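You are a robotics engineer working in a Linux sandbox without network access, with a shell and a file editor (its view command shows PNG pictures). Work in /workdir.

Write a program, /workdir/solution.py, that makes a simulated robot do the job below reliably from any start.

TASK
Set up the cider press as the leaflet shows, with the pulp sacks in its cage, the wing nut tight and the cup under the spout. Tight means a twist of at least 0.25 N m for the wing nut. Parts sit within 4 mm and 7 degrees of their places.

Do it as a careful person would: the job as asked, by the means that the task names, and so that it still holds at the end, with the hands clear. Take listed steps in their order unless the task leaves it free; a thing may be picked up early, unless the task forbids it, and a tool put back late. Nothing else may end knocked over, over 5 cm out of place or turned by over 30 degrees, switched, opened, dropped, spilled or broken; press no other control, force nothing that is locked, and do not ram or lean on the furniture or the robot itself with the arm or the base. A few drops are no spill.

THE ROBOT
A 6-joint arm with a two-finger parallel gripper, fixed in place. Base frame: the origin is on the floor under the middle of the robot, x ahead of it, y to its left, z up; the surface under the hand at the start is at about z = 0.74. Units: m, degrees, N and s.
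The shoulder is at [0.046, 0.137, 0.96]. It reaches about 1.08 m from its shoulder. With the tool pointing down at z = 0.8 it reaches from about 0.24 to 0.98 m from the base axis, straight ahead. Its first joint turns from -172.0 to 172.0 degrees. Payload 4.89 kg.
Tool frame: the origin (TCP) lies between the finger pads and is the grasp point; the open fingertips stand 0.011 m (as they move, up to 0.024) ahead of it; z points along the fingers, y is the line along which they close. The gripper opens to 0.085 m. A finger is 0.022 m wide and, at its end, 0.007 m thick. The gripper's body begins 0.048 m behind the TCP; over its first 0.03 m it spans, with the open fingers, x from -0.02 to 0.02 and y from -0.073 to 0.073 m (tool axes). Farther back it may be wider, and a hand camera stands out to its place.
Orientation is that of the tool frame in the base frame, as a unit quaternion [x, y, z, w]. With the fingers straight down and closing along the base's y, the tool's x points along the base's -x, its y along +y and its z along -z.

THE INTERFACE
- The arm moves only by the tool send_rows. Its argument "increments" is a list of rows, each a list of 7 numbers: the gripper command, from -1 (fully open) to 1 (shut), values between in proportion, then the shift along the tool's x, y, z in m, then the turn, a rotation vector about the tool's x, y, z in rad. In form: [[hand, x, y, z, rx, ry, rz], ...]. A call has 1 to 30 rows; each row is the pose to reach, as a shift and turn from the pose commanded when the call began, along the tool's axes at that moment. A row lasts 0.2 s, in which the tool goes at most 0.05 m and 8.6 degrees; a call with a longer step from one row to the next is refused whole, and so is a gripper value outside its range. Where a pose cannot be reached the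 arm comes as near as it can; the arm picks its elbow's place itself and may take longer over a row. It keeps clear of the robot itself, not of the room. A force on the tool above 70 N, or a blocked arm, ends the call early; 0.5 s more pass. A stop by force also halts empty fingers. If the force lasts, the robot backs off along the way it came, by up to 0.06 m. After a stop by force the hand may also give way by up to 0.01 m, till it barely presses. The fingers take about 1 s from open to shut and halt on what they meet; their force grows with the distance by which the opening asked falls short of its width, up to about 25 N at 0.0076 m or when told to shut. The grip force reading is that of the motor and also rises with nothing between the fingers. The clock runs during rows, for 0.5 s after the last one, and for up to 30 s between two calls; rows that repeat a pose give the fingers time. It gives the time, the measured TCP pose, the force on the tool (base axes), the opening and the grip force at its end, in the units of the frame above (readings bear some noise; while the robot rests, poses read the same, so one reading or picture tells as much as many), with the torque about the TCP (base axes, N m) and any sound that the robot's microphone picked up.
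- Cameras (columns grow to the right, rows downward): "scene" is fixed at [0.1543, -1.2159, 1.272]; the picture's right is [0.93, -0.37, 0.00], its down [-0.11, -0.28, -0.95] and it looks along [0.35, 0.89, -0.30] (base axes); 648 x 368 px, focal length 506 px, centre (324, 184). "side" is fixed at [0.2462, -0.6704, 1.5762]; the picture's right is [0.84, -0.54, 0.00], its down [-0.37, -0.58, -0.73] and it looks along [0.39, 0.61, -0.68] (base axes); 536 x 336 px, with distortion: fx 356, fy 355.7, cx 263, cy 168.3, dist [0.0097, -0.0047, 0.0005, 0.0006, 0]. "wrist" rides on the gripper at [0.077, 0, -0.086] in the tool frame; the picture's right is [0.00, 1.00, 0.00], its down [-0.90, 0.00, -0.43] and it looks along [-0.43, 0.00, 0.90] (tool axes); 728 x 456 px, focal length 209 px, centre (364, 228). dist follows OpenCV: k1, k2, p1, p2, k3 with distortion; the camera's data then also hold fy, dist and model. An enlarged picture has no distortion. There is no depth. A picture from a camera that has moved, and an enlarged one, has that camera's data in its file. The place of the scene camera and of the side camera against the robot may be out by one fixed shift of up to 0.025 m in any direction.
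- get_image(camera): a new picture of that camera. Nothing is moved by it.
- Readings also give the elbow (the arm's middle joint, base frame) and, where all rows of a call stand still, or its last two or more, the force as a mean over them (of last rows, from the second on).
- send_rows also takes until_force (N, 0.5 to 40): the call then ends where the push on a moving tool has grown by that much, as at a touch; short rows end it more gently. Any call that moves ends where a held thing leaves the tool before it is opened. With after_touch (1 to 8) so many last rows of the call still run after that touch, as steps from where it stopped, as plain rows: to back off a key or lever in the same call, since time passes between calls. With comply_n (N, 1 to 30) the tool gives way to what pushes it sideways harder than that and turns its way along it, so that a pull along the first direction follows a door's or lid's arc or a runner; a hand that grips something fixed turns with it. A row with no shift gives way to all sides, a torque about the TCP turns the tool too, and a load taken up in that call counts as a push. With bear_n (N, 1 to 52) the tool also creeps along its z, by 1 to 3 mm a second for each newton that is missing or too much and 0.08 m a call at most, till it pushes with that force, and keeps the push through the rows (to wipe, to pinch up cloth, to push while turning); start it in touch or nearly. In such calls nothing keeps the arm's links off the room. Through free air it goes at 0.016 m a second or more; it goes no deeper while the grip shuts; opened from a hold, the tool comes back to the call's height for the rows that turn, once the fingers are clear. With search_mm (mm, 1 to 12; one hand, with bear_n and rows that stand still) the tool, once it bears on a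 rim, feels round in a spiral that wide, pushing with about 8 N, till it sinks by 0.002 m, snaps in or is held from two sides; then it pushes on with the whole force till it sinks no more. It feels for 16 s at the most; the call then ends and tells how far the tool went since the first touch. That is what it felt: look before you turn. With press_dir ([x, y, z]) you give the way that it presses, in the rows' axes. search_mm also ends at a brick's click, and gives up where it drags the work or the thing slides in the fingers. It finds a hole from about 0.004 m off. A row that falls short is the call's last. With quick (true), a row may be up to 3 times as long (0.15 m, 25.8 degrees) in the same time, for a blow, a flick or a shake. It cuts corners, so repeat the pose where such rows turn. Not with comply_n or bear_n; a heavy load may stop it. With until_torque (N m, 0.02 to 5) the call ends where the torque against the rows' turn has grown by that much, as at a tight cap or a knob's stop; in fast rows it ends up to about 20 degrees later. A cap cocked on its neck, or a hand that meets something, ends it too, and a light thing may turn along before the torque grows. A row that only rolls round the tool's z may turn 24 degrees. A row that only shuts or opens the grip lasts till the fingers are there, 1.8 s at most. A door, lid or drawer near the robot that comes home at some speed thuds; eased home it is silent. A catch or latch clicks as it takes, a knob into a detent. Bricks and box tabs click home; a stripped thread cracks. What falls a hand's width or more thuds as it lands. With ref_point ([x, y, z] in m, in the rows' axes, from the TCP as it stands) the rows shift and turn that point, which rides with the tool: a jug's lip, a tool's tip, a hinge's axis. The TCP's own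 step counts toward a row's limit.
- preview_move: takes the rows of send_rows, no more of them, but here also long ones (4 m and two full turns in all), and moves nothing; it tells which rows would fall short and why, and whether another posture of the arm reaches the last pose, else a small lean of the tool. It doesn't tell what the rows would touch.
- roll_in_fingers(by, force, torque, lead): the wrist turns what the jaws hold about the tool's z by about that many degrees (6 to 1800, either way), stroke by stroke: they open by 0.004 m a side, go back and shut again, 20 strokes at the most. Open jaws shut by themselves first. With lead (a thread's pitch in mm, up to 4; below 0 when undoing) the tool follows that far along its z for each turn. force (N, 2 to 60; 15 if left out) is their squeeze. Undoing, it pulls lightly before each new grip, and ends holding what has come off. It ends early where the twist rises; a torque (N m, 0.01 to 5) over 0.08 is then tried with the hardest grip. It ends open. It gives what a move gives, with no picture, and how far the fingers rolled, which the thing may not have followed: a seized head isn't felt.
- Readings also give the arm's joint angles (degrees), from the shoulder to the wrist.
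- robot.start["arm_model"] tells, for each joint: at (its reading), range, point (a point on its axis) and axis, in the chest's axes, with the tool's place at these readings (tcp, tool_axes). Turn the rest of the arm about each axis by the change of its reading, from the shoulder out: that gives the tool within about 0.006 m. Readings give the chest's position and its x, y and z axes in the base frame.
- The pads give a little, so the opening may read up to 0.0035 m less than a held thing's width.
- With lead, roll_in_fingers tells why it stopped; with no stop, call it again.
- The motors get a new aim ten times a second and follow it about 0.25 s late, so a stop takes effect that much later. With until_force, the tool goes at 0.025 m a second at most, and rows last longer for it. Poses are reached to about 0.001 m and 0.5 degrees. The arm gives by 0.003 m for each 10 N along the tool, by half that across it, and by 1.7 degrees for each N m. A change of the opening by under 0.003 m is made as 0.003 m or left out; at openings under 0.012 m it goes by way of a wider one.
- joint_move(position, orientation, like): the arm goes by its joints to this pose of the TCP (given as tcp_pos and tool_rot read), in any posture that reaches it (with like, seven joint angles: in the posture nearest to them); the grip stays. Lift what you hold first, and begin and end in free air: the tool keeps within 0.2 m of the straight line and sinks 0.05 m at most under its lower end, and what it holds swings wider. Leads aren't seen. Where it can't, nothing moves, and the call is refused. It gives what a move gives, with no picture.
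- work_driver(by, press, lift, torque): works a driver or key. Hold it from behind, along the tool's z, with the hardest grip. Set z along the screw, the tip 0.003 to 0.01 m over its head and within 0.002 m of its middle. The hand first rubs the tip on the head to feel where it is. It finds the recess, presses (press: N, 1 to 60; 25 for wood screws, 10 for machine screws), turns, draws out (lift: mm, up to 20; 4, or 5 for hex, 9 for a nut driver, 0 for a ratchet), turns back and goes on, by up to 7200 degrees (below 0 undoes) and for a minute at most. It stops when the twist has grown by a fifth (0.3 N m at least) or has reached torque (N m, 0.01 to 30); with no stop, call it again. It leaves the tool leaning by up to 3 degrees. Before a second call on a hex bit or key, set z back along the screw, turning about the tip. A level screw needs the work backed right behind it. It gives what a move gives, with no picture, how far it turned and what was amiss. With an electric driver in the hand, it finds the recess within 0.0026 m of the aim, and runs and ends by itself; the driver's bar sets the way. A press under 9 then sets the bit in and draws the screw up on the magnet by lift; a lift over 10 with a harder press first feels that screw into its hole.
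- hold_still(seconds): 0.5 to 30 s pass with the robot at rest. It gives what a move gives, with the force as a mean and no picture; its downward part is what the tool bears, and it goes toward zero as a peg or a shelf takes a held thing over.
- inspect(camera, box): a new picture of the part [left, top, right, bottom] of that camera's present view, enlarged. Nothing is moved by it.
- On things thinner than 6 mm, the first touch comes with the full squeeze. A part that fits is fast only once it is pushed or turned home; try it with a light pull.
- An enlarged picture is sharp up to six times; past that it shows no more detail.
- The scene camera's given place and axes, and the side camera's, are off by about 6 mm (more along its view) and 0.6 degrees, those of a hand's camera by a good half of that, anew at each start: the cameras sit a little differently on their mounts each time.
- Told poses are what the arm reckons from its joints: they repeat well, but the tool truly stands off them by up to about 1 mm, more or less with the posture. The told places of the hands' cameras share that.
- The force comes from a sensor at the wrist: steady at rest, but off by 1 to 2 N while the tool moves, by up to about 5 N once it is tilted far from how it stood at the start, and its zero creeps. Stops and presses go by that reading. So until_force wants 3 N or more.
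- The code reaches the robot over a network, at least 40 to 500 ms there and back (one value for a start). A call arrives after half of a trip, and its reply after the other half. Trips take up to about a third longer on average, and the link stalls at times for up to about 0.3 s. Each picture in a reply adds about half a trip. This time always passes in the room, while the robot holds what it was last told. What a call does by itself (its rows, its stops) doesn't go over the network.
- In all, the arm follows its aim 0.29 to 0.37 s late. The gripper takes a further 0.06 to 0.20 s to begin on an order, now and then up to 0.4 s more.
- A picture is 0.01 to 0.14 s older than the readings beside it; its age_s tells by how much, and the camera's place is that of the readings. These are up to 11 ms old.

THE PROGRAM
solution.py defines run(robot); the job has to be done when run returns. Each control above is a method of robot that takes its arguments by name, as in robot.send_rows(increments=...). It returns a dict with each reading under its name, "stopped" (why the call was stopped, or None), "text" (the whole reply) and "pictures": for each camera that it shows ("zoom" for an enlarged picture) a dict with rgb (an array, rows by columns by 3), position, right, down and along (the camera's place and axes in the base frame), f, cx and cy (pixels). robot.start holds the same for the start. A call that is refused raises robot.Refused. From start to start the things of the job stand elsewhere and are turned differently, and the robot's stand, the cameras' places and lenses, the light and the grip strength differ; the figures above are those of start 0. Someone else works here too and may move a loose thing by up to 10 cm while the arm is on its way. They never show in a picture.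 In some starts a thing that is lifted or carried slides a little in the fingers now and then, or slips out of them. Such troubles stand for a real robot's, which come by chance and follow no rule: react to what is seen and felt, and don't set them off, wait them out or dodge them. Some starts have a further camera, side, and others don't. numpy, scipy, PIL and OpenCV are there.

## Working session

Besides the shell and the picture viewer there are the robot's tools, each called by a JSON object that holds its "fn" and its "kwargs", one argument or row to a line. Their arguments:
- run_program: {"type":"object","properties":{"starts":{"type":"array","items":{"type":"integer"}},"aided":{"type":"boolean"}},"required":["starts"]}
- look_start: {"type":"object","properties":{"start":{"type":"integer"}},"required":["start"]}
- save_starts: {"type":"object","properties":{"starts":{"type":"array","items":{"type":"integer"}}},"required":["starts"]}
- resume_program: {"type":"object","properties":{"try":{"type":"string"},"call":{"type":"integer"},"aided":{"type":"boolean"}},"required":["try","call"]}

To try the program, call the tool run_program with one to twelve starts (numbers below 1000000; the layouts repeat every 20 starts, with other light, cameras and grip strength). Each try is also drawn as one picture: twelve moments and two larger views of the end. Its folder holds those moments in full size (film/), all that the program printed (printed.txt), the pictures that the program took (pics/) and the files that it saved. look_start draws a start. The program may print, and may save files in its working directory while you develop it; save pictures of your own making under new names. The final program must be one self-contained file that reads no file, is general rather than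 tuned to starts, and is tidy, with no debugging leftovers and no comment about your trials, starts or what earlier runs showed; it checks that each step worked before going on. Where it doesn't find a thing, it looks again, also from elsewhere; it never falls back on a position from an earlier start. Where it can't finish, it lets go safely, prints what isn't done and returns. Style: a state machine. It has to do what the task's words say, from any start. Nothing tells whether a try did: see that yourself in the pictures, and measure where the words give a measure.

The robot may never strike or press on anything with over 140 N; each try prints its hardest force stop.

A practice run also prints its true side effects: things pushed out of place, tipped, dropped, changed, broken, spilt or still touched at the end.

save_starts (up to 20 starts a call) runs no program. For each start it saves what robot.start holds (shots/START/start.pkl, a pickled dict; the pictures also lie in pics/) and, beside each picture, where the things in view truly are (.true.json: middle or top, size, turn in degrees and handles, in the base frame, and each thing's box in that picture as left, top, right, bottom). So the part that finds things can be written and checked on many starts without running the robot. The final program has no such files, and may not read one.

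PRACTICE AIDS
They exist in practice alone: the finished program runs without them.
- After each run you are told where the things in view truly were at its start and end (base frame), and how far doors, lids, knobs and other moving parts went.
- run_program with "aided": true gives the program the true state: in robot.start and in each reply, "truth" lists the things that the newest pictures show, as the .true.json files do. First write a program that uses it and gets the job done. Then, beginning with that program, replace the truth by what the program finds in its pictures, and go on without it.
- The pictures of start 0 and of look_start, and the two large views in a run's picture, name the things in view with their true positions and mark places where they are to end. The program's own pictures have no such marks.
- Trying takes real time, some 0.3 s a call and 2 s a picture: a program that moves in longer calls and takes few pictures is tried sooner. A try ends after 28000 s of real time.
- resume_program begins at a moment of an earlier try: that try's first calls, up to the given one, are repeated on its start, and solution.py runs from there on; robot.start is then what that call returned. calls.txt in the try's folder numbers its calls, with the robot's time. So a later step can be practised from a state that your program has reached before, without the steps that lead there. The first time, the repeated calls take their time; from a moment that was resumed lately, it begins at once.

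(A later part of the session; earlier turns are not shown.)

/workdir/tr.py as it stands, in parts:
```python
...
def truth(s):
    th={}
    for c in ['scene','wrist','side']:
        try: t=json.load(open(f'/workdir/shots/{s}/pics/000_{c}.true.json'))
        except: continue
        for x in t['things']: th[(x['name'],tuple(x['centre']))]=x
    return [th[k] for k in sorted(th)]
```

```bash
cd /workdir && ls && wc -l src/* && cat src/a_head.py
```

```text
base.py
build.py
dev
g.py
lib.py
m2.py
meas.pkl
measure.py
mont.py
pics
runs
shapes_dev.py
shots
solution.py
src
start0
tr.py
tri.py
v
   80 src/a_head.py
  122 src/b_solid.py
   32 src/c_hand.py
   89 src/c_models.py
  116 src/d_vision.py
  156 src/e_arm.py
  595 total
"""Sets up the cider press in the leaflet's order.

Every part has a small solid model. The hand camera finds the parts by matching the models' edges, a planner
chooses a grasp that is free and within reach both where the part lies and where it belongs, and a state machine
takes each part through find, grasp, carry, set down and check.
"""
import itertools

import cv2
import numpy as np
from scipy.ndimage import maximum_filter
from scipy.spatial import ConvexHull
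from scipy.spatial.transform import Rotation

MM = 0.001
X, Y, Z = np.eye(3)


# ---------------------------------------------------------------------------------------------------------------
# Poses: 4 x 4 matrices, in metres
# ---------------------------------------------------------------------------------------------------------------

def pose(position=(0, 0, 0), rotation=None):
    matrix = np.eye(4)
    matrix[:3, 3] = position
    if rotation is not None:
        matrix[:3, :3] = rotation
    return matrix


def turn(axis, degrees):
    return pose(rotation=Rotation.from_rotvec(np.radians(degrees) * unit(axis)).as_matrix())


def shift(x=0.0, y=0.0, z=0.0):
    return pose((x, y, z))


def inverse(matrix):
    return pose(-matrix[:3, :3].T @ matrix[:3, 3], matrix[:3, :3].T)


def apply(matrix, points):
    return np.asarray(points) @ matrix[:3, :3].T + matrix[:3, 3]


def unit(vector):
    vector = np.asarray(vector, float)
    return vector / np.maximum(np.linalg.norm(vector, axis=-1, keepdims=True), 1e-12)


def rotation_vector(matrix):
    return Rotation.from_matrix(matrix[:3, :3]).as_rotvec()


def twisted(matrix, twist, about):
    """The pose shifted by twist[:3] and turned by twist[3:] about a point, all in the outer frame."""
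    rotation = Rotation.from_rotvec(twist[3:]).as_matrix()
    return pose(about + twist[:3] - rotation @ about, rotation) @ matrix


def angle_between(a, b):
    return np.degrees(np.arccos(np.clip(unit(a) @ unit(b), -1, 1)))


def tilt_of(matrix):
    return angle_between(matrix[:3, 2], Z)


def yaw_of(matrix):
    return np.degrees(np.arctan2(matrix[1, 0] - matrix[0, 1], matrix[0, 0] + matrix[1, 1]))


def wrapped(degrees, period=360):
    return (degrees + period / 2) % period - period / 2


def gap_between(a, b):
    """Distance and angle from one pose to another."""
    return np.linalg.norm(a[:3, 3] - b[:3, 3]), np.degrees(np.linalg.norm(rotation_vector(inverse(a) @ b)))
```

```bash
cd /workdir && cat src/b_solid.py src/c_hand.py src/c_models.py
```

```text
# ---------------------------------------------------------------------------------------------------------------
# Solid models: unions of convex pieces, given in millimetres
# ---------------------------------------------------------------------------------------------------------------

def box(x, y, z):
    return np.array(list(itertools.product(x, y, z)), float)


def arc(radius, z, start=0, end=360, count=25, centre=(0, 0)):
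    angles = np.radians(np.linspace(start, end, count))
    return np.c_[centre[0] + radius * np.cos(angles), centre[1] + radius * np.sin(angles), np.full(count, z)]


def lathe(*profile, count=24, centre=(0, 0)):
    """Corners of a round piece from its (radius, height) pairs."""
    return np.vstack([arc(radius, z, count=count + 1, centre=centre)[:-1] for radius, z in profile])


def rod(start, end, radius):
    axis = unit(np.subtract(end, start))
    across = unit(np.cross(axis, np.eye(3)[np.argmin(abs(axis))]))
    ring = arc(radius, 0, count=17)[:-1] @ np.array([across, np.cross(axis, across), axis])
    return np.vstack([ring + start, ring + end])


class Body:
    """Convex pieces, as the planes that bound them."""

    def __init__(self, planes):
        self.planes = np.vstack(planes)
        self.starts = np.cumsum([0] + [len(piece) for piece in planes[:-1]])

    def distance(self, points):
        """A lower bound of each point's distance from the body, negative inside."""
        heights = self.planes[:, :3] @ points.T + self.planes[:, 3:]
        return np.maximum.reduceat(heights, self.starts).min(0)

    def hides(self, points, eye, grow=-0.4 * MM):
        """Which points have the body between them and the eye."""
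        at_points = self.planes[:, :3] @ points.T + (self.planes[:, 3:] - grow)
        slope = (self.planes[:, :3] @ eye + self.planes[:, 3] - grow)[:, None] - at_points
        crossing = -at_points / np.where(abs(slope) < 1e-12, 1e-12, slope)
        enter = np.maximum.reduceat(np.where(slope < 0, crossing, 0), self.starts)
        leave = np.minimum.reduceat(np.where(slope >= 0, crossing, 1), self.starts)
        return (enter < leave).any(0)


def bounding_planes(corners):
    return np.unique(ConvexHull(corners).equations.round(7), axis=0)


class Shape(Body):
    """A body with points along its edges, for the camera to match, and points on its faces, with their paint.

    pieces: (corners, paint); a piece without paint is only an obstacle and shows no edges.
    marks: (polyline, normal) for edges that the pieces lack, such as the rim of a bore.
    cut: tells which points lie in a hollow of the pieces.
    """

    def __init__(self, pieces, marks=(), cut=None, pitch=2.5):
        super().__init__([bounding_planes(corners * MM) for corners, _ in pieces])
        edges, faces, paints = [], [], []
        for corners, paint in pieces:
            hull = ConvexHull(corners)
            spots = self._face_points(hull, 1.6 * pitch)
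            faces.append(spots)
            paints += [paint or ''] * len(spots)
            if paint:
                edges += self._hull_edges(hull, pitch)
        edges, faces = np.vstack(edges or [np.zeros((0, 13))]), np.vstack(faces)
        exposed = self.distance((edges[:, :3] + 0.3 * unit(edges[:, 6:9] + edges[:, 9:12])) * MM) > 0
        outside = self.distance((faces[:, :3] + 0.3 * faces[:, 3:]) * MM) > 0
        if cut:
            exposed &= ~cut(edges[:, :3])
            outside &= ~cut(faces[:, :3])
        lines = [self._along(a, b, normal, normal, True, pitch)
                 for line, normal in marks for a, b in zip(line, line[1:])]
        edges = np.vstack([edges[exposed]] + lines)
        self.points, self.tangents = edges[:, :3] * MM, edges[:, 3:6]
        self.sides, self.sharp = (edges[:, 6:9], edges[:, 9:12]), edges[:, 12] > 0
        self.skin, self.skin_normals = faces[outside, :3] * MM, faces[outside, 3:]
        self.paints = np.array(paints)[outside]
        corners = np.vstack([corners for corners, _ in pieces]) * MM
        self.corners = corners[ConvexHull(corners).vertices]
        self.middle = (corners.min(0) + corners.max(0)) / 2
        self.radius = np.linalg.norm(corners - self.middle, axis=1).max()
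        self.cloud = np.vstack([self.skin, corners])

    @staticmethod
    def _along(a, b, normal, other_normal, sharp, pitch):
        count = max(1, round(np.linalg.norm(b - a) / pitch))
        points = a + np.outer((np.arange(count) + 0.5) / count, b - a)
        return np.c_[points, np.tile(np.r_[unit(b - a), normal, other_normal, sharp], (count, 1))]

    def _hull_edges(self, hull, pitch):
        normals = hull.equations[:, :3]
        for face, corner in itertools.product(range(len(normals)), range(3)):
            neighbour = hull.neighbors[face, corner]
            bend = normals[face] @ normals[neighbour]
            if neighbour > face and bend < 0.99995:
                a, b = hull.points[np.delete(hull.simplices[face], corner)]
                yield self._along(a, b, normals[face], normals[neighbour], bend < 0.8, pitch)

    @staticmethod
    def _face_points(hull, pitch):
        triangles = hull.points[hull.simplices]
        areas = np.linalg.norm(np.cross(triangles[:, 1] - triangles[:, 0], triangles[:, 2] - triangles[:, 0]), axis=1)
        count = max(8, int(hull.area / pitch ** 2))
        index = np.arange(count) + 0.5
        which = np.searchsorted(np.cumsum(areas) / areas.sum(), index / count)
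        a, b = np.sqrt(index * 0.7548777 % 1), index * 0.5698403 % 1
        weights = np.c_[1 - a, a * (1 - b), a * b]
        return np.c_[np.einsum('nk,nkd->nd', weights, triangles[which]), hull.equations[which, :3]]

    def outline(self, eye):
        """Indices of the edge points that show from an eye given in the shape's own frame."""
        sight = unit(eye - self.points)
        first, second = (np.sum(side * sight, 1) for side in self.sides)
        index = np.flatnonzero(np.where(self.sharp, np.maximum(first, second) > 0.05, first * second < 0))
        return index[~self.hides(self.points[index], eye)]


HANDS = {}


def fingertip_reach(opening):
    """How far the fingertips stand ahead of the TCP: the fingers swing forward as they close."""
    return (np.sqrt(57.5 ** 2 - (opening / MM / 2 - 5.7) ** 2) - 33.2) * MM


def hand_shape(opening):
    """The gripper with its cameras in the tool frame."""
    key = round(max(opening, 0) / MM)
    if key not in HANDS:
        y, tip = key / 2, fingertip_reach(key * MM) / MM
        swing = 1 - key / 85
        elbow_y, elbow_z = 73 - 10 * swing ** 2, -92 + 26 * swing
        camera = [[x, side, z] for x, z in ((98, -107), (87, -85), (66, -96), (77, -117)) for side in (-12, 12)]
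        pieces = [np.vstack([box((-18, 18), (-22, 22), (-49,)), box((-18, 18), (-42, 42), (-80, -104))]),
                  lathe((38, -103), (38, -200), count=12), box((-57, -33), (-13, 13), (-83, -120)), np.array(camera),
                  np.vstack([box((70,), (-6, 6), (-105, -114)), box((36,), (-6, 6), (-119, -128))])]
        for side in (1, -1):
            finger = [box((-11, 11), (y, y + 7), (tip, tip - 37.5)),
                      box((-8, 8), (y + 7, y + 13), (tip - 6, tip - 38)),
                      np.vstack([box((-14, 14), (y + 2, y + 14), (tip - 38,)),
                                 box((-14, 14), (y + 2, y + 30), (tip - 45, tip - 52))]),
                      np.vstack([box((-19.5, 19.5), (y + 2, y + 13), (tip - 45,)), box((-19.5, 19.5), (6, 20), (-80,))]),
                      np.vstack([box((-11, 11), (y + 19, y + 30), (tip - 50,)),
                                 box((-11, 11), (elbow_y - 14, elbow_y), (elbow_z + 3, elbow_z - 6))])]
            pieces += [piece * (1, side, 1) for piece in finger]
        HANDS[key] = Shape([(piece, None) for piece in pieces], pitch=4)
    return HANDS[key]


def band(radius, z, start=0, end=360, count=25):
    """A mark that runs round an upright wall."""
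    line = arc(radius, z, start, end, count)
    return [(line[i:i + 2], unit((line[i] + line[i + 1]) * (1, 1, 0))) for i in range(count - 1)]


def bore(radius, top, bottom=0, centre=(0, 0)):
    return [(arc(radius, top, centre=centre), Z), (arc(radius, bottom, centre=centre), -Z)]


def stand_shape():
    """Origin on the table under the spindle, x away from the spout."""
    pieces = [(box((-162.5, 97.5), (-99.7, 99.7), (0, 15.3)), 'wood'),
              (lathe((87.7, 86), (87.7, 91.7), count=48), 'red'),
              (lathe((5.8, 91.7), (5.8, 242.5), (4, 247)), 'steel'),
              (rod((-86, 0, 89), (-114, 0, 84), 4.5), None), (rod((-112, 0, 86), (-114, 0, 72), 4.5), None)]
    for start in np.arange(0, 360, 22.5):
        wall = [arc(87.7, z, start, start + 22.5, 4) for z in (91.7, 109.8)]
        pieces.append((np.vstack(wall + [arc(84.6, z, start, start + 22.5, 2) for z in (91.7, 109.8)]), None))
    for angle in (0, 120, -120):
        pieces.append((apply(turn(Z, angle), rod((80, 0, 15), (62, 0, 86), 7)), None))
    marks = [(arc(87.7, 109.8, count=49), Z), (arc(84.1, 109.8, count=49), Z),
             (arc(28.5, 15.4, count=37, centre=(-129.4, 0)), Z), (arc(4, 91.8, count=13, centre=(-79.1, 0)), Z)]
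    return Shape(pieces, marks, cut=lambda p: (abs(p[:, 2] - 91.7) < 0.1) & (np.hypot(p[:, 0], p[:, 1]) > 84))


def wheel_shape(radius, thickness, hub, height, paint, grooves=0):
    marks = bore(6.7, height) + [(arc(hub + 0.1, thickness + 0.1), Z)]
    for index in range(grooves):
        marks.append((apply(turn(Z, 360 * index / grooves), [(19, 0, thickness), (61, 0, thickness)]), Z))
    return Shape([(lathe((radius, 0), (radius, thickness), count=48), paint),
                  (lathe((hub, thickness), (hub, height)), paint)], marks, cut=within(6.7))


def within(radius):
    return lambda points: np.hypot(points[:, 0], points[:, 1]) < radius


def cage_shape(eye_top):
    """Origin on the cage's axis; the slats stand on the +x side."""
    slat = box((66, 73.6), (-8, 8), (0, 100))
    pieces = [(apply(turn(Z, angle), slat), 'brown') for angle in range(-80, 81, 20)]
    marks = [mark for z in (25, 37, 78.7, 90.3) for mark in band(75.5, z, -82, 82, 41)]
    for y in (-86.8, 86.8):
        pieces.append((lathe((7.7, eye_top - 10.3), (7.7, eye_top), centre=(0, y), count=20), 'red'))
        marks += bore(3.8, eye_top, eye_top - 10.3, centre=(0, y))
    return Shape(pieces, marks, cut=lambda p: np.hypot(p[:, 0], abs(p[:, 1]) - 86.8) < 3.8, pitch=3)


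def sack_shape():
    section = np.vstack([arc(59.5, 0, -73, 73, 13, centre=(1.2, 0)), [(15.7, 49, 0), (15.7, -49, 0)]])
    core = np.array([37, 0, 0])
    layers = [(0.865, 0), (0.99, 11), (1, 35), (0.99, 59), (0.865, 70)]
    return Shape([(np.vstack([(section - core) * scale + core + (0, 0, z) for scale, z in layers]), 'sack')])


def plank_shape():
    marks = [(arc(13.1, 14.2, -86, 86, 13), Z), (arc(13.1, 0, -86, 86, 13), -Z)]
    return Shape([(np.vstack([arc(63.4, z, -88.7, 88.7) for z in (0, 14.2)]), 'wood'),
                  (box((28.6, 55.8), (-6.8, 6.8), (14.2, 30)), 'wood')], marks, cut=within(13.1))


def nut_shape():
    wing = [(x, y, z) for x in (-2.9, 2.9) for y, z in ((14, 4.7), (40.6, 13.6), (40.6, 28), (38, 31.5), (25.5, 31.5),
                                                        (14, 21.6))]
    return Shape([(lathe((15.8, 0), (15.8, 22)), 'brass'), (np.array(wing), 'brass'),
                  (np.array(wing) * (1, -1, 1), 'brass')], bore(6.5, 22), cut=within(6.5))


SHAPES = {
    'stand': stand_shape(),
    'disc': wheel_shape(64.4, 7.8, 13.8, 23.8, 'wood', grooves=12),
    'sleeve': Shape([(lathe((10.9, 0), (10.9, 84)), 'steel')], bore(6.6, 84), cut=within(6.6), pitch=2),
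    'low half': cage_shape(36),
    'high half': cage_shape(90),
    'pin': Shape([(lathe((2.9, 0), (2.9, 68.5), count=16), 'steel'),
                  (lathe((6.7, 68.5), (6.7, 91.4), count=20), 'black')], pitch=1.5),
    'sack': sack_shape(),
    'plank': plank_shape(),
    'block': Shape([(box((-44.7, 44.7), (-12.8, 12.8), (0, 25.8)), 'brown')]),
    'plate': wheel_shape(41.8, 6.7, 15.6, 21.8, 'red'),
    'nut': nut_shape(),
    'cup': Shape([(lathe((22.1, 0), (25.4, 47.5)), 'cream')],
                 [(arc(22.1, 47.5), Z)] + band(25, 38) + band(25.4, 44), cut=lambda p: within(22)(p) & (p[:, 2] > 1)),
    'holder': Shape([(lathe((9.9, 0), (9.9, 36)), 'steel')], bore(4.3, 36), cut=within(4.3), pitch=2),
    'peg': Shape([(lathe((5.5, 0), (5.5, 22)), 'steel')], pitch=2),
}
```

```bash
cd /workdir && cat src/d_vision.py src/e_arm.py; cat lib.py build.py tr.py mont.py dev/survey.py
```

```text
# ---------------------------------------------------------------------------------------------------------------
# Matching models to pictures
# ---------------------------------------------------------------------------------------------------------------

CAMERA_MOUNT = pose((0.077, 0, -0.0865)) @ turn(Y, -25.5) @ turn(Z, 90)


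class View:
    """A picture of the hand camera, with the tool's pose and the fingers' opening at that moment."""

    def __init__(self, picture, opening, mount=CAMERA_MOUNT):
        axes = np.column_stack([picture['right'], picture['down'], picture['along']])
        told = pose(picture['position'], Rotation.from_matrix(axes).as_matrix())
        self.tool = told @ inverse(CAMERA_MOUNT)
        self.mount, self.opening = mount, opening
        self.focal, self.centre = picture['f'], np.array([picture['cx'], picture['cy']]) - 0.5
        self.rgb = picture['rgb']
        self.size = np.array(self.rgb.shape[1::-1])
        self._blurred = {}

    @property
    def camera(self):
        return self.tool @ self.mount

    def project(self, points):
        """Pixels and depths of points."""
        local = apply(inverse(self.camera), points)
        depth = np.maximum(local[..., 2], 1e-3)
        return self.centre + self.focal * local[..., :2] / depth[..., None], depth

    def contains(self, pixels, border=3):
        return np.all((pixels >= border) & (pixels < self.size - border), axis=-1)

    def blurred(self, sigma):
        """The picture on a scale that evens out the contrast of light and dark parts."""
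        level = max(0, round(2 * np.log2(max(sigma, 0.1) / 0.8)))
        if level not in self._blurred:
            image = np.log(self.rgb.astype(np.float32) + 30)
            self._blurred[level] = cv2.GaussianBlur(image, (0, 0), 0.8 * 2 ** (level / 2))
        return self._blurred[level]

    def sample(self, pixels, sigma):
        pixels = pixels.astype(np.float32)
        return cv2.remap(self.blurred(sigma), pixels[..., 0], pixels[..., 1], cv2.INTER_LINEAR,
                         borderMode=cv2.BORDER_REPLICATE)

    def unhidden(self, points, others):
        """Which points lie in the picture with neither the hand nor another body in front of them."""
        seen = self.contains(self.project(points)[0])
        eye = self.camera[:3, 3]
        blockers = [(shape, place, 0.0) for shape, place in others] + [(hand_shape(self.opening), self.tool, 1.5 * MM)]
        for shape, place, grow in blockers:
            index = np.flatnonzero(seen)
            rays = unit(points[index] - eye)
            index = index[np.linalg.norm(np.cross(rays, apply(place, shape.middle) - eye), axis=1) < shape.radius]
            if len(index):
                back = inverse(place)
                seen[index] = ~shape.hides(apply(back, points[index]), apply(back, eye), grow - 0.4 * MM)
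        return seen


class EdgeSearch:
    """The edges that one picture shows across a model's outline, up to a reach on either side."""

    STEPS = 10

    def __init__(self, view, shape, place, reach, others=(), most=400):
        index = shape.outline(apply(inverse(place), view.camera[:3, 3]))
        index = index[np.linspace(0, len(index) - 1, min(most, len(index))).astype(int)]
        self.expected = len(index)
        index = index[view.unhidden(apply(place, shape.points[index]), others)]
        points = apply(place, shape.points[index])
        pixels, depth = view.project(points)
        along = view.project(points + MM * shape.tangents[index] @ place[:3, :3].T)[0] - pixels
        usable = np.linalg.norm(along, axis=1) > 0.25 * MM * view.focal / depth
        self.view, self.index, self.points = view, index[usable], shape.points[index[usable]]
        self.pixels, along = pixels[usable], unit(along[usable])
        self.normals = along @ np.array([[0, 1], [-1, 0]])
        self.scale = depth[usable] / view.focal
        if not len(self.index):
            self.offsets, self.strength = np.zeros((2, 0, 2 * self.STEPS + 1))
            return
        step = max(0.7, reach / np.median(self.scale) / self.STEPS)
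        grid = step * np.arange(-self.STEPS - 2, self.STEPS + 3)
        line = self.pixels[:, None] + grid[:, None] * self.normals[:, None]
        left, middle, right = (view.sample(line + side * max(step, 1.5) * along[:, None], 0.6 * step)
                               for side in (-1, 0, 1))
        colours = (left + middle + right) / 3
        across = np.linalg.norm(colours[:, 2:] - colours[:, :-2], axis=2)
        lengthwise = np.linalg.norm(right - left, axis=2)[:, 2:-2] * min(1, step / 1.5)
        before, slope, after = across[:, :-2], across[:, 1:-1], across[:, 2:]
        peak = (slope >= before) & (slope > after)
        contrast = np.maximum(slope - 1.5 * lengthwise - 0.01, 0)
        self.strength = peak * contrast ** 2 / (contrast ** 2 + 0.08 ** 2)
        between = 0.5 * (after - before) / np.maximum(2 * slope - before - after, 1e-6)
        self.offsets = (grid[2:-2] + step * peak * between) * self.scale[:, None]

    def match(self, place, sigma):
        """For each point: where it is, how far off its edge lies, how sure that is, and which way closes the gap."""
        view = self.view
        points = apply(place, self.points)
        pixels, _ = view.project(points)
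        moved = np.sum((pixels - self.pixels) * self.normals, 1) * self.scale
        misses = self.offsets - moved[:, None]
        votes = self.strength * np.exp(-0.5 * (misses / sigma) ** 2)
        total = votes.sum(1)
        lean = np.sum((pixels - view.centre) * self.normals, 1) / view.focal
        directions = np.c_[self.normals, -lean] @ view.camera[:3, :3].T
        return points, (votes * misses).sum(1) / (total + 1e-9), total / (total + 0.25), directions

    def support(self, place, sigma):
        """For each point, how clearly an edge lies on it, from 0 to 1."""
        moved = np.sum((self.view.project(apply(place, self.points))[0] - self.pixels) * self.normals, 1) * self.scale
        return (self.strength * np.exp(-0.5 * ((self.offsets - moved[:, None]) / sigma) ** 2)).max(1)


# ---------------------------------------------------------------------------------------------------------------
# The arm
# ---------------------------------------------------------------------------------------------------------------

WIDEST = 0.085
TOOL_DOWN = turn(Y, 180)


class Kinematics:
    """Joint angles and link positions of the arm, in the posture that it starts in."""

    def __init__(self, start):
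        model = start['arm_model']
        joints = [0, 1, 3, 4, 5, 6]
        points, axes = np.array(model['point'])[joints], np.array(model['axis'])[joints]
        self.base = np.array(start['chest position']) + points[0]
        self.upper, self.fore = (np.linalg.norm(np.cross(points[i + 1] - points[i], axes[1])) for i in (1, 2))
        self.link = np.linalg.norm(np.cross(points[4] - points[5], axes[5]))
        self.hand = np.linalg.norm(np.cross(model['tcp'] - points[4], axes[4]))
        self.offsets = (points[1:5] - points[0]) @ axes[1]
        self.limits = np.array(model['range'])[joints] + (5, -5)
        self.limits[2, 0], self.limits[4] = 16, (22, 158)

    def _frames(self, position, direction):
        """The wrist's centre, the direction of the arm's plane, its normal, and the last link before the wrist."""
        wrist = position - self.hand * direction - self.base
        sine = np.clip(self.offsets[3] / max(np.hypot(*wrist[:2]), 1e-6), -1, 1)
        heading = np.arctan2(wrist[1], wrist[0]) - np.arcsin(sine)
        normal = np.array([-np.sin(heading), np.cos(heading), 0])
        return wrist, heading, normal, unit(np.cross(direction, normal))

    def solve(self, tool):
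        """The six joint angles at a pose of the tool, or None where it is out of reach."""
        wrist, heading, normal, link = self._frames(tool[:3, 3], tool[:3, 2])
        outward = np.cross(normal, Z)
        out, up = (wrist - self.link * link) @ outward, (wrist - self.link * link)[2]
        cosine = (out ** 2 + up ** 2 - self.upper ** 2 - self.fore ** 2) / (2 * self.upper * self.fore)
        if abs(cosine) >= 1:
            return None
        elbow = np.arccos(cosine)
        shoulder = np.arctan2(out, up) - np.arctan2(self.fore * np.sin(elbow), self.upper + self.fore * cosine)
        angles = np.degrees([heading, shoulder, elbow, shoulder + elbow + np.arctan2(link[2], link @ outward),
                             np.arccos(np.clip(tool[:3, 2] @ normal, -1, 1)),
                             np.arctan2(link @ tool[:3, 1], -link @ tool[:3, 0])])
        return angles if np.all((angles > self.limits[:, 0]) & (angles < self.limits[:, 1])) else None

    def roll(self, tool):
        link = self._frames(tool[:3, 3], tool[:3, 2])[3]
        return np.degrees(np.arctan2(link @ tool[:3, 1], -link @ tool[:3, 0]))

    def rolled(self, position, direction, roll):
        """The tool's pose with its last joint at the given angle."""
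        link = self._frames(position, direction)[3]
        return pose(position, np.column_stack([-link, np.cross(link, direction), direction])) @ turn(Z, roll)

    def spheres(self, tool, angles):
        """Centres of balls of 55 mm radius that cover the forearm and the wrist."""
        wrist, _, normal, link = self._frames(tool[:3, 3], tool[:3, 2])
        lean = np.radians(angles[1])
        elbow = self.upper * (np.cross(normal, Z) * np.sin(lean) + Z * np.cos(lean)) + self.offsets[1] * normal
        bend = wrist - self.link * link
        end = bend + (self.offsets[2] - self.offsets[3]) * normal
        return self.base + np.vstack([np.linspace(elbow, end, 12), np.linspace(end - 0.02 * normal, bend, 4),
                                      np.linspace(bend - 0.02 * link, wrist + 0.02 * link, 5),
                                      [wrist - 0.02 * tool[:3, 2], wrist + 0.03 * tool[:3, 2]]])

    def between(self, start, end, step=0.04, angle=7.0):
        """Poses along a straight line, with the last joint turning the way that its range allows."""
        rolls = self.roll(start), self.roll(end)
        swing = angle_between(start[:3, 2], end[:3, 2])
        count = int(max(np.linalg.norm(end[:3, 3] - start[:3, 3]) / step, (swing + abs(rolls[1] - rolls[0])) / angle))
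        return [self.rolled(start[:3, 3] + share * (end[:3, 3] - start[:3, 3]),
                            unit(start[:3, 2] + share * (end[:3, 2] - start[:3, 2])),
                            rolls[0] + share * (rolls[1] - rolls[0]))
                for share in np.linspace(0, 1, count + 2)[1:]]


def straight(start, end, step=0.04, angle=7.0):
    """Poses along the shortest way from one pose to another."""
    distance, swing = gap_between(start, end)
    twist = np.r_[end[:3, 3] - start[:3, 3], rotation_vector(end @ inverse(start))]
    count = int(max(distance / step, swing / angle)) + 1
    return [twisted(start, twist * (index + 1) / count, start[:3, 3]) for index in range(count)]


class Arm:
    """Sends poses of the tool as rows, and keeps the latest readings."""

    def __init__(self, robot):
        self.robot = robot
        self.kinematics = Kinematics(robot.start)
        self.asked_opening = WIDEST
        self.mount = CAMERA_MOUNT
        self.read(robot.start)

    def read(self, reply):
        self.reply = reply
        self.tool = pose(reply['tcp_pos'], Rotation.from_quat(reply['tool_rot']).as_matrix())
        self.opening, self.force = reply['finger_gap'], np.array(reply['force'])
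        return reply['stopped']

    def rows(self, path):
        command = float(np.clip(1 - 2 * self.asked_opening / WIDEST, -1, 1))
        steps = [inverse(self.tool) @ tool for tool in path]
        return [[command] + np.r_[step[:3, 3], rotation_vector(step)].tolist() for step in steps]

    def follow(self, path, **options):
        """Runs through the poses and tells why the arm stopped early, if it did."""
        path = list(path)
        while path:
            dense, last = [], self.tool
            while path and len(dense) < 24 and np.all(np.array(gap_between(self.tool, path[0])) < (9, 165)):
                dense += straight(last, path[0], 0.048, 8.3)
                last = path.pop(0)
            path = dense[30:] + path
            stopped = self.read(self.robot.send_rows(increments=self.rows(dense[:30]), **options))
            if stopped:
                return stopped
        return None

    def move(self, tool, step=0.04, **options):
        return self.follow(straight(self.tool, tool, step), **options)

    def set_opening(self, opening):
        self.asked_opening = opening
        self.read(self.robot.send_rows(increments=self.rows([self.tool])))

    def wait(self, seconds=0.5):
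        self.read(self.robot.hold_still(seconds=seconds))

    def picture(self, points=None):
        """A picture of the hand camera, enlarged round the points."""
        whole = self.robot.start['pictures']['wrist']
        size = np.array(whole['rgb'].shape[1::-1])
        if points is not None:
            local = apply(inverse(self.tool @ self.mount), points)
            pixels = whole['f'] * local[:, :2] / np.maximum(local[:, 2:], 0.01) + (whole['cx'], whole['cy'])
            pixels = np.clip(pixels, 0, size)
            span = size * max(np.max(np.ptp(pixels, axis=0) / size), 1 / 6)
            if span[0] < 0.9 * size[0]:
                corner = np.clip((pixels.min(0) + pixels.max(0) - span) / 2, 0, size - span)
                reply = self.robot.inspect(camera='wrist', box=np.r_[corner, corner + span].round().tolist())
                return View(reply['pictures']['zoom'], self.opening, self.mount)
        return View(self.robot.get_image(camera='wrist')['pictures']['wrist'], self.opening, self.mount)


def viewpoints(target, distance, lean, bearing, yaw):
    """Poses of the tool, best first, for looking at a target along a line that leans toward a bearing."""
    sight = turn(Z, bearing) @ turn(Y, -lean) @ turn(Z, yaw - bearing) @ TOOL_DOWN
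    outward = np.cross(target, Z)
    for scale, (extra, pitch) in itertools.product((1, 0.85, 0.7), ((0, 6), (10, 0), (20, 0))):
        tool = turn(outward, extra) @ sight @ turn(Y, pitch)
        eye = target - scale * distance * sight[:3, 2]
        yield shift(*(eye - tool[:3, :3] @ CAMERA_MOUNT[:3, 3])) @ tool
import glob as _g
exec(compile(''.join(open(f).read() for f in sorted(_g.glob('/workdir/src/[a-y]_*.py'))),'lib_all','exec'))
import glob,sys
main=sys.argv[1:] or ['src/z_main.py']
open('solution.py','w').write(''.join(open(f).read() for f in sorted(glob.glob('src/[a-y]_*.py'))+main))
import json,pickle
def truth(s):
    th={}
    for c in ['scene','wrist','side']:
        try: t=json.load(open(f'/workdir/shots/{s}/pics/000_{c}.true.json'))
        except: continue
        for x in t['things']: th[(x['name'],tuple(x['centre']))]=x
    return [th[k] for k in sorted(th)]
import cv2,numpy as np,sys
def mont(files,out,cols=2,w=None):
    ims=[cv2.imread(x) if isinstance(x,str) else x for x in files]
    h0,w0=ims[0].shape[:2]
    if w: h0,w0=int(h0*w/w0),w
    ims=[cv2.resize(i,(w0,h0),interpolation=cv2.INTER_AREA) for i in ims]
    while len(ims)%cols: ims.append(ims[0]*0)
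    cv2.imwrite(out,np.vstack([np.hstack(ims[i:i+cols]) for i in range(0,len(ims),cols)]))
if __name__=='__main__':
    mont(sys.argv[3:],'v/a.png',int(sys.argv[1]),int(sys.argv[2]) or None)

def run(robot):
    import json, time
    t0=time.time()
    arm = Arm(robot); K=arm.kinematics
    def viewpoint(*a): return next(T for T in viewpoints(*a) if K.solve(T) is not None)
    def go(T):
        assert K.solve(T) is not None, T
        s=arm.follow(K.between(arm.tool,T))
        if s or gap_between(arm.tool,T)[0]>.01: print(s, arm.reply['text'])
    go(shift(*arm.tool[:2,3],1.15)@TOOL_DOWN)
    go(shift(.70,.07,1.22)@TOOL_DOWN)
    arm.picture()
    st=[x for x in arm.reply.get('truth') or robot.start['truth'] if 'stand' in x['name']]
    st=st[0]; O=np.array([st['centre'][0]+.0325,st['centre'][1],.74])
    for lean,bearing,yaw in [(8,0,0),(38,0,0),(35,80,90),(8,0,150),(30,-70,-90)]:
        go(viewpoint(O+[-.01,0,.12],.38,lean,bearing,yaw)); arm.picture(O+box((-.17,.11),(-.11,.11),(0,.13)))
    for side in (-1,1):
        C=O+[-.07,side*.33,.02]
        for lean,bearing,yaw in [(25,0,-90),(18,80,-90),(18,-80,-90)]:
            T=viewpoint(C,.5,lean,bearing,yaw)
            go(T); arm.picture(C+box((-.28,.28),(-.22,.22),(0,)))
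    print(K.solve(arm.tool).round(1),arm.reply['joint angles'],round(time.time()-t0))
    if abs(O[0]-.7825)<.002 and O[1]>.1:
        print(robot.preview_move(increments=arm.rows([shift(.3,.1,.8)@TOOL_DOWN,shift(1.2,.1,.8)@TOOL_DOWN])))
        print(robot.preview_move(increments=arm.rows([shift(.5,.1,.9)@TOOL_DOWN]))['text'])
```

View /workdir/start0/pics/000_side.png

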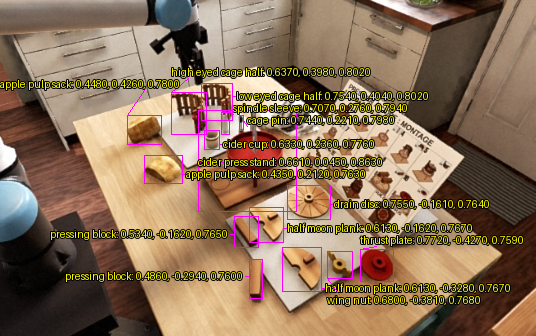

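```bash
cd /workdir && ls runs runs/006_start0 runs/006_start0/pics && python3 -c "
import tr,json
for x in tr.truth(0): print({k:v for k,v in x.items() if k!='box'})
" && python3 mont.py 3 600 runs/006_start0/pics/*.png
```

```text
runs:
002_start4
003_start4
004_start4
005_start3
006_start0
006_start1
006_start15
006_start5
007_start22
007_start23
007_start26
007_start28
007_start30
007_start31
007_start7
007_start9
008_start32
008_start33
008_start34
008_start36
008_start37
008_start38
008_start39

runs/006_start0:
calls.txt
film
film.png
pics
printed.txt
solution.py

runs/006_start0/pics:
000_scene.json
000_scene.png
000_side.json
000_side.png
000_wrist.json
000_wrist.png
003_wrist.json
003_wrist.png
005_zoom.json
005_zoom.png
008_zoom.json
008_zoom.png
011_zoom.json
011_zoom.png
013_zoom.json
013_zoom.png
017_zoom.json
017_zoom.png
020_zoom.json
020_zoom.png
022_zoom.json
022_zoom.png
025_zoom.json
025_zoom.png
027_zoom.json
027_zoom.png
030_zoom.json
030_zoom.png
032_zoom.json
032_zoom.png
{'name': 'apple pulp sack', 'centre': [0.435, 0.212, 0.763], 'size': [0.113, 0.046, 0.07], 'yaw': -65.0, 'tilt': 90, 'foot_top_z': [0.74, 0.786]}
{'name': 'apple pulp sack', 'centre': [0.448, 0.426, 0.78], 'size': [0.113, 0.046, 0.07], 'yaw': 3.0, 'tilt': 11, 'foot_top_z': [0.735, 0.826]}
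{'name': 'cage pin', 'centre': [0.744, 0.221, 0.798], 'size': [0.014, 0.014, 0.092], 'yaw': -87.0, 'tilt': 2, 'foot_top_z': [0.752, 0.844]}
{'name': 'cage pin', 'centre': [0.794, 0.224, 0.798], 'size': [0.014, 0.014, 0.092], 'yaw': -87.0, 'tilt': 2, 'foot_top_z': [0.752, 0.844]}
{'name': 'cider cup', 'centre': [0.633, 0.236, 0.776], 'size': [0.052, 0.049, 0.048], 'yaw': 19.0, 'tilt': 0, 'foot_top_z': [0.752, 0.8]}
{'name': 'cider press stand', 'centre': [0.661, 0.045, 0.863], 'size': [0.2, 0.26, 0.247], 'yaw': -91.0, 'tilt': 0, 'foot_top_z': [0.74, 0.987]}
{'name': 'drain disc', 'centre': [0.755, -0.161, 0.764], 'size': [0.129, 0.129, 0.024], 'yaw': -90.0, 'tilt': 0, 'foot_top_z': [0.752, 0.776]}
{'name': 'half moon plank', 'centre': [0.613, -0.328, 0.767], 'size': [0.127, 0.063, 0.03], 'yaw': -90.0, 'tilt': 0, 'foot_top_z': [0.752, 0.782]}
{'name': 'half moon plank', 'centre': [0.613, -0.162, 0.767], 'size': [0.127, 0.063, 0.03], 'yaw': -90.0, 'tilt': 0, 'foot_top_z': [0.752, 0.782]}
{'name': 'high eyed cage half', 'centre': [0.637, 0.398, 0.802], 'size': [0.19, 0.084, 0.1], 'yaw': -87.0, 'tilt': 0, 'foot_top_z': [0.752, 0.852]}
{'name': 'low eyed cage half', 'centre': [0.754, 0.404, 0.802], 'size': [0.19, 0.084, 0.1], 'yaw': -87.0, 'tilt': 0, 'foot_top_z': [0.752, 0.852]}
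{'name': 'pressing block', 'centre': [0.486, -0.294, 0.76], 'size': [0.026, 0.09, 0.026], 'yaw': -36.0, 'tilt': 12, 'foot_top_z': [0.74, 0.781]}
{'name': 'pressing block', 'centre': [0.534, -0.162, 0.765], 'size': [0.026, 0.09, 0.026], 'yaw': 0.0, 'tilt': 0, 'foot_top_z': [0.752, 0.778]}
{'name': 'spindle sleeve', 'centre': [0.707, 0.276, 0.794], 'size': [0.022, 0.022, 0.084], 'yaw': 112.0, 'tilt': 0, 'foot_top_z': [0.752, 0.836]}
{'name': 'thrust plate', 'centre': [0.772, -0.427, 0.759], 'size': [0.084, 0.08, 0.022], 'yaw': -54.0, 'tilt': 11, 'foot_top_z': [0.737, 0.781]}
{'name': 'wing nut', 'centre': [0.68, -0.381, 0.768], 'size': [0.083, 0.032, 0.032], 'yaw': 91.0, 'tilt': 0, 'foot_top_z': [0.752, 0.784]}
```

```bash
cd /workdir && python3 mont.py 3 600 runs/006_start0/pics/00[3-9]*.png runs/006_start0/pics/0[1-9]*.png
```

```text
(no output)
```

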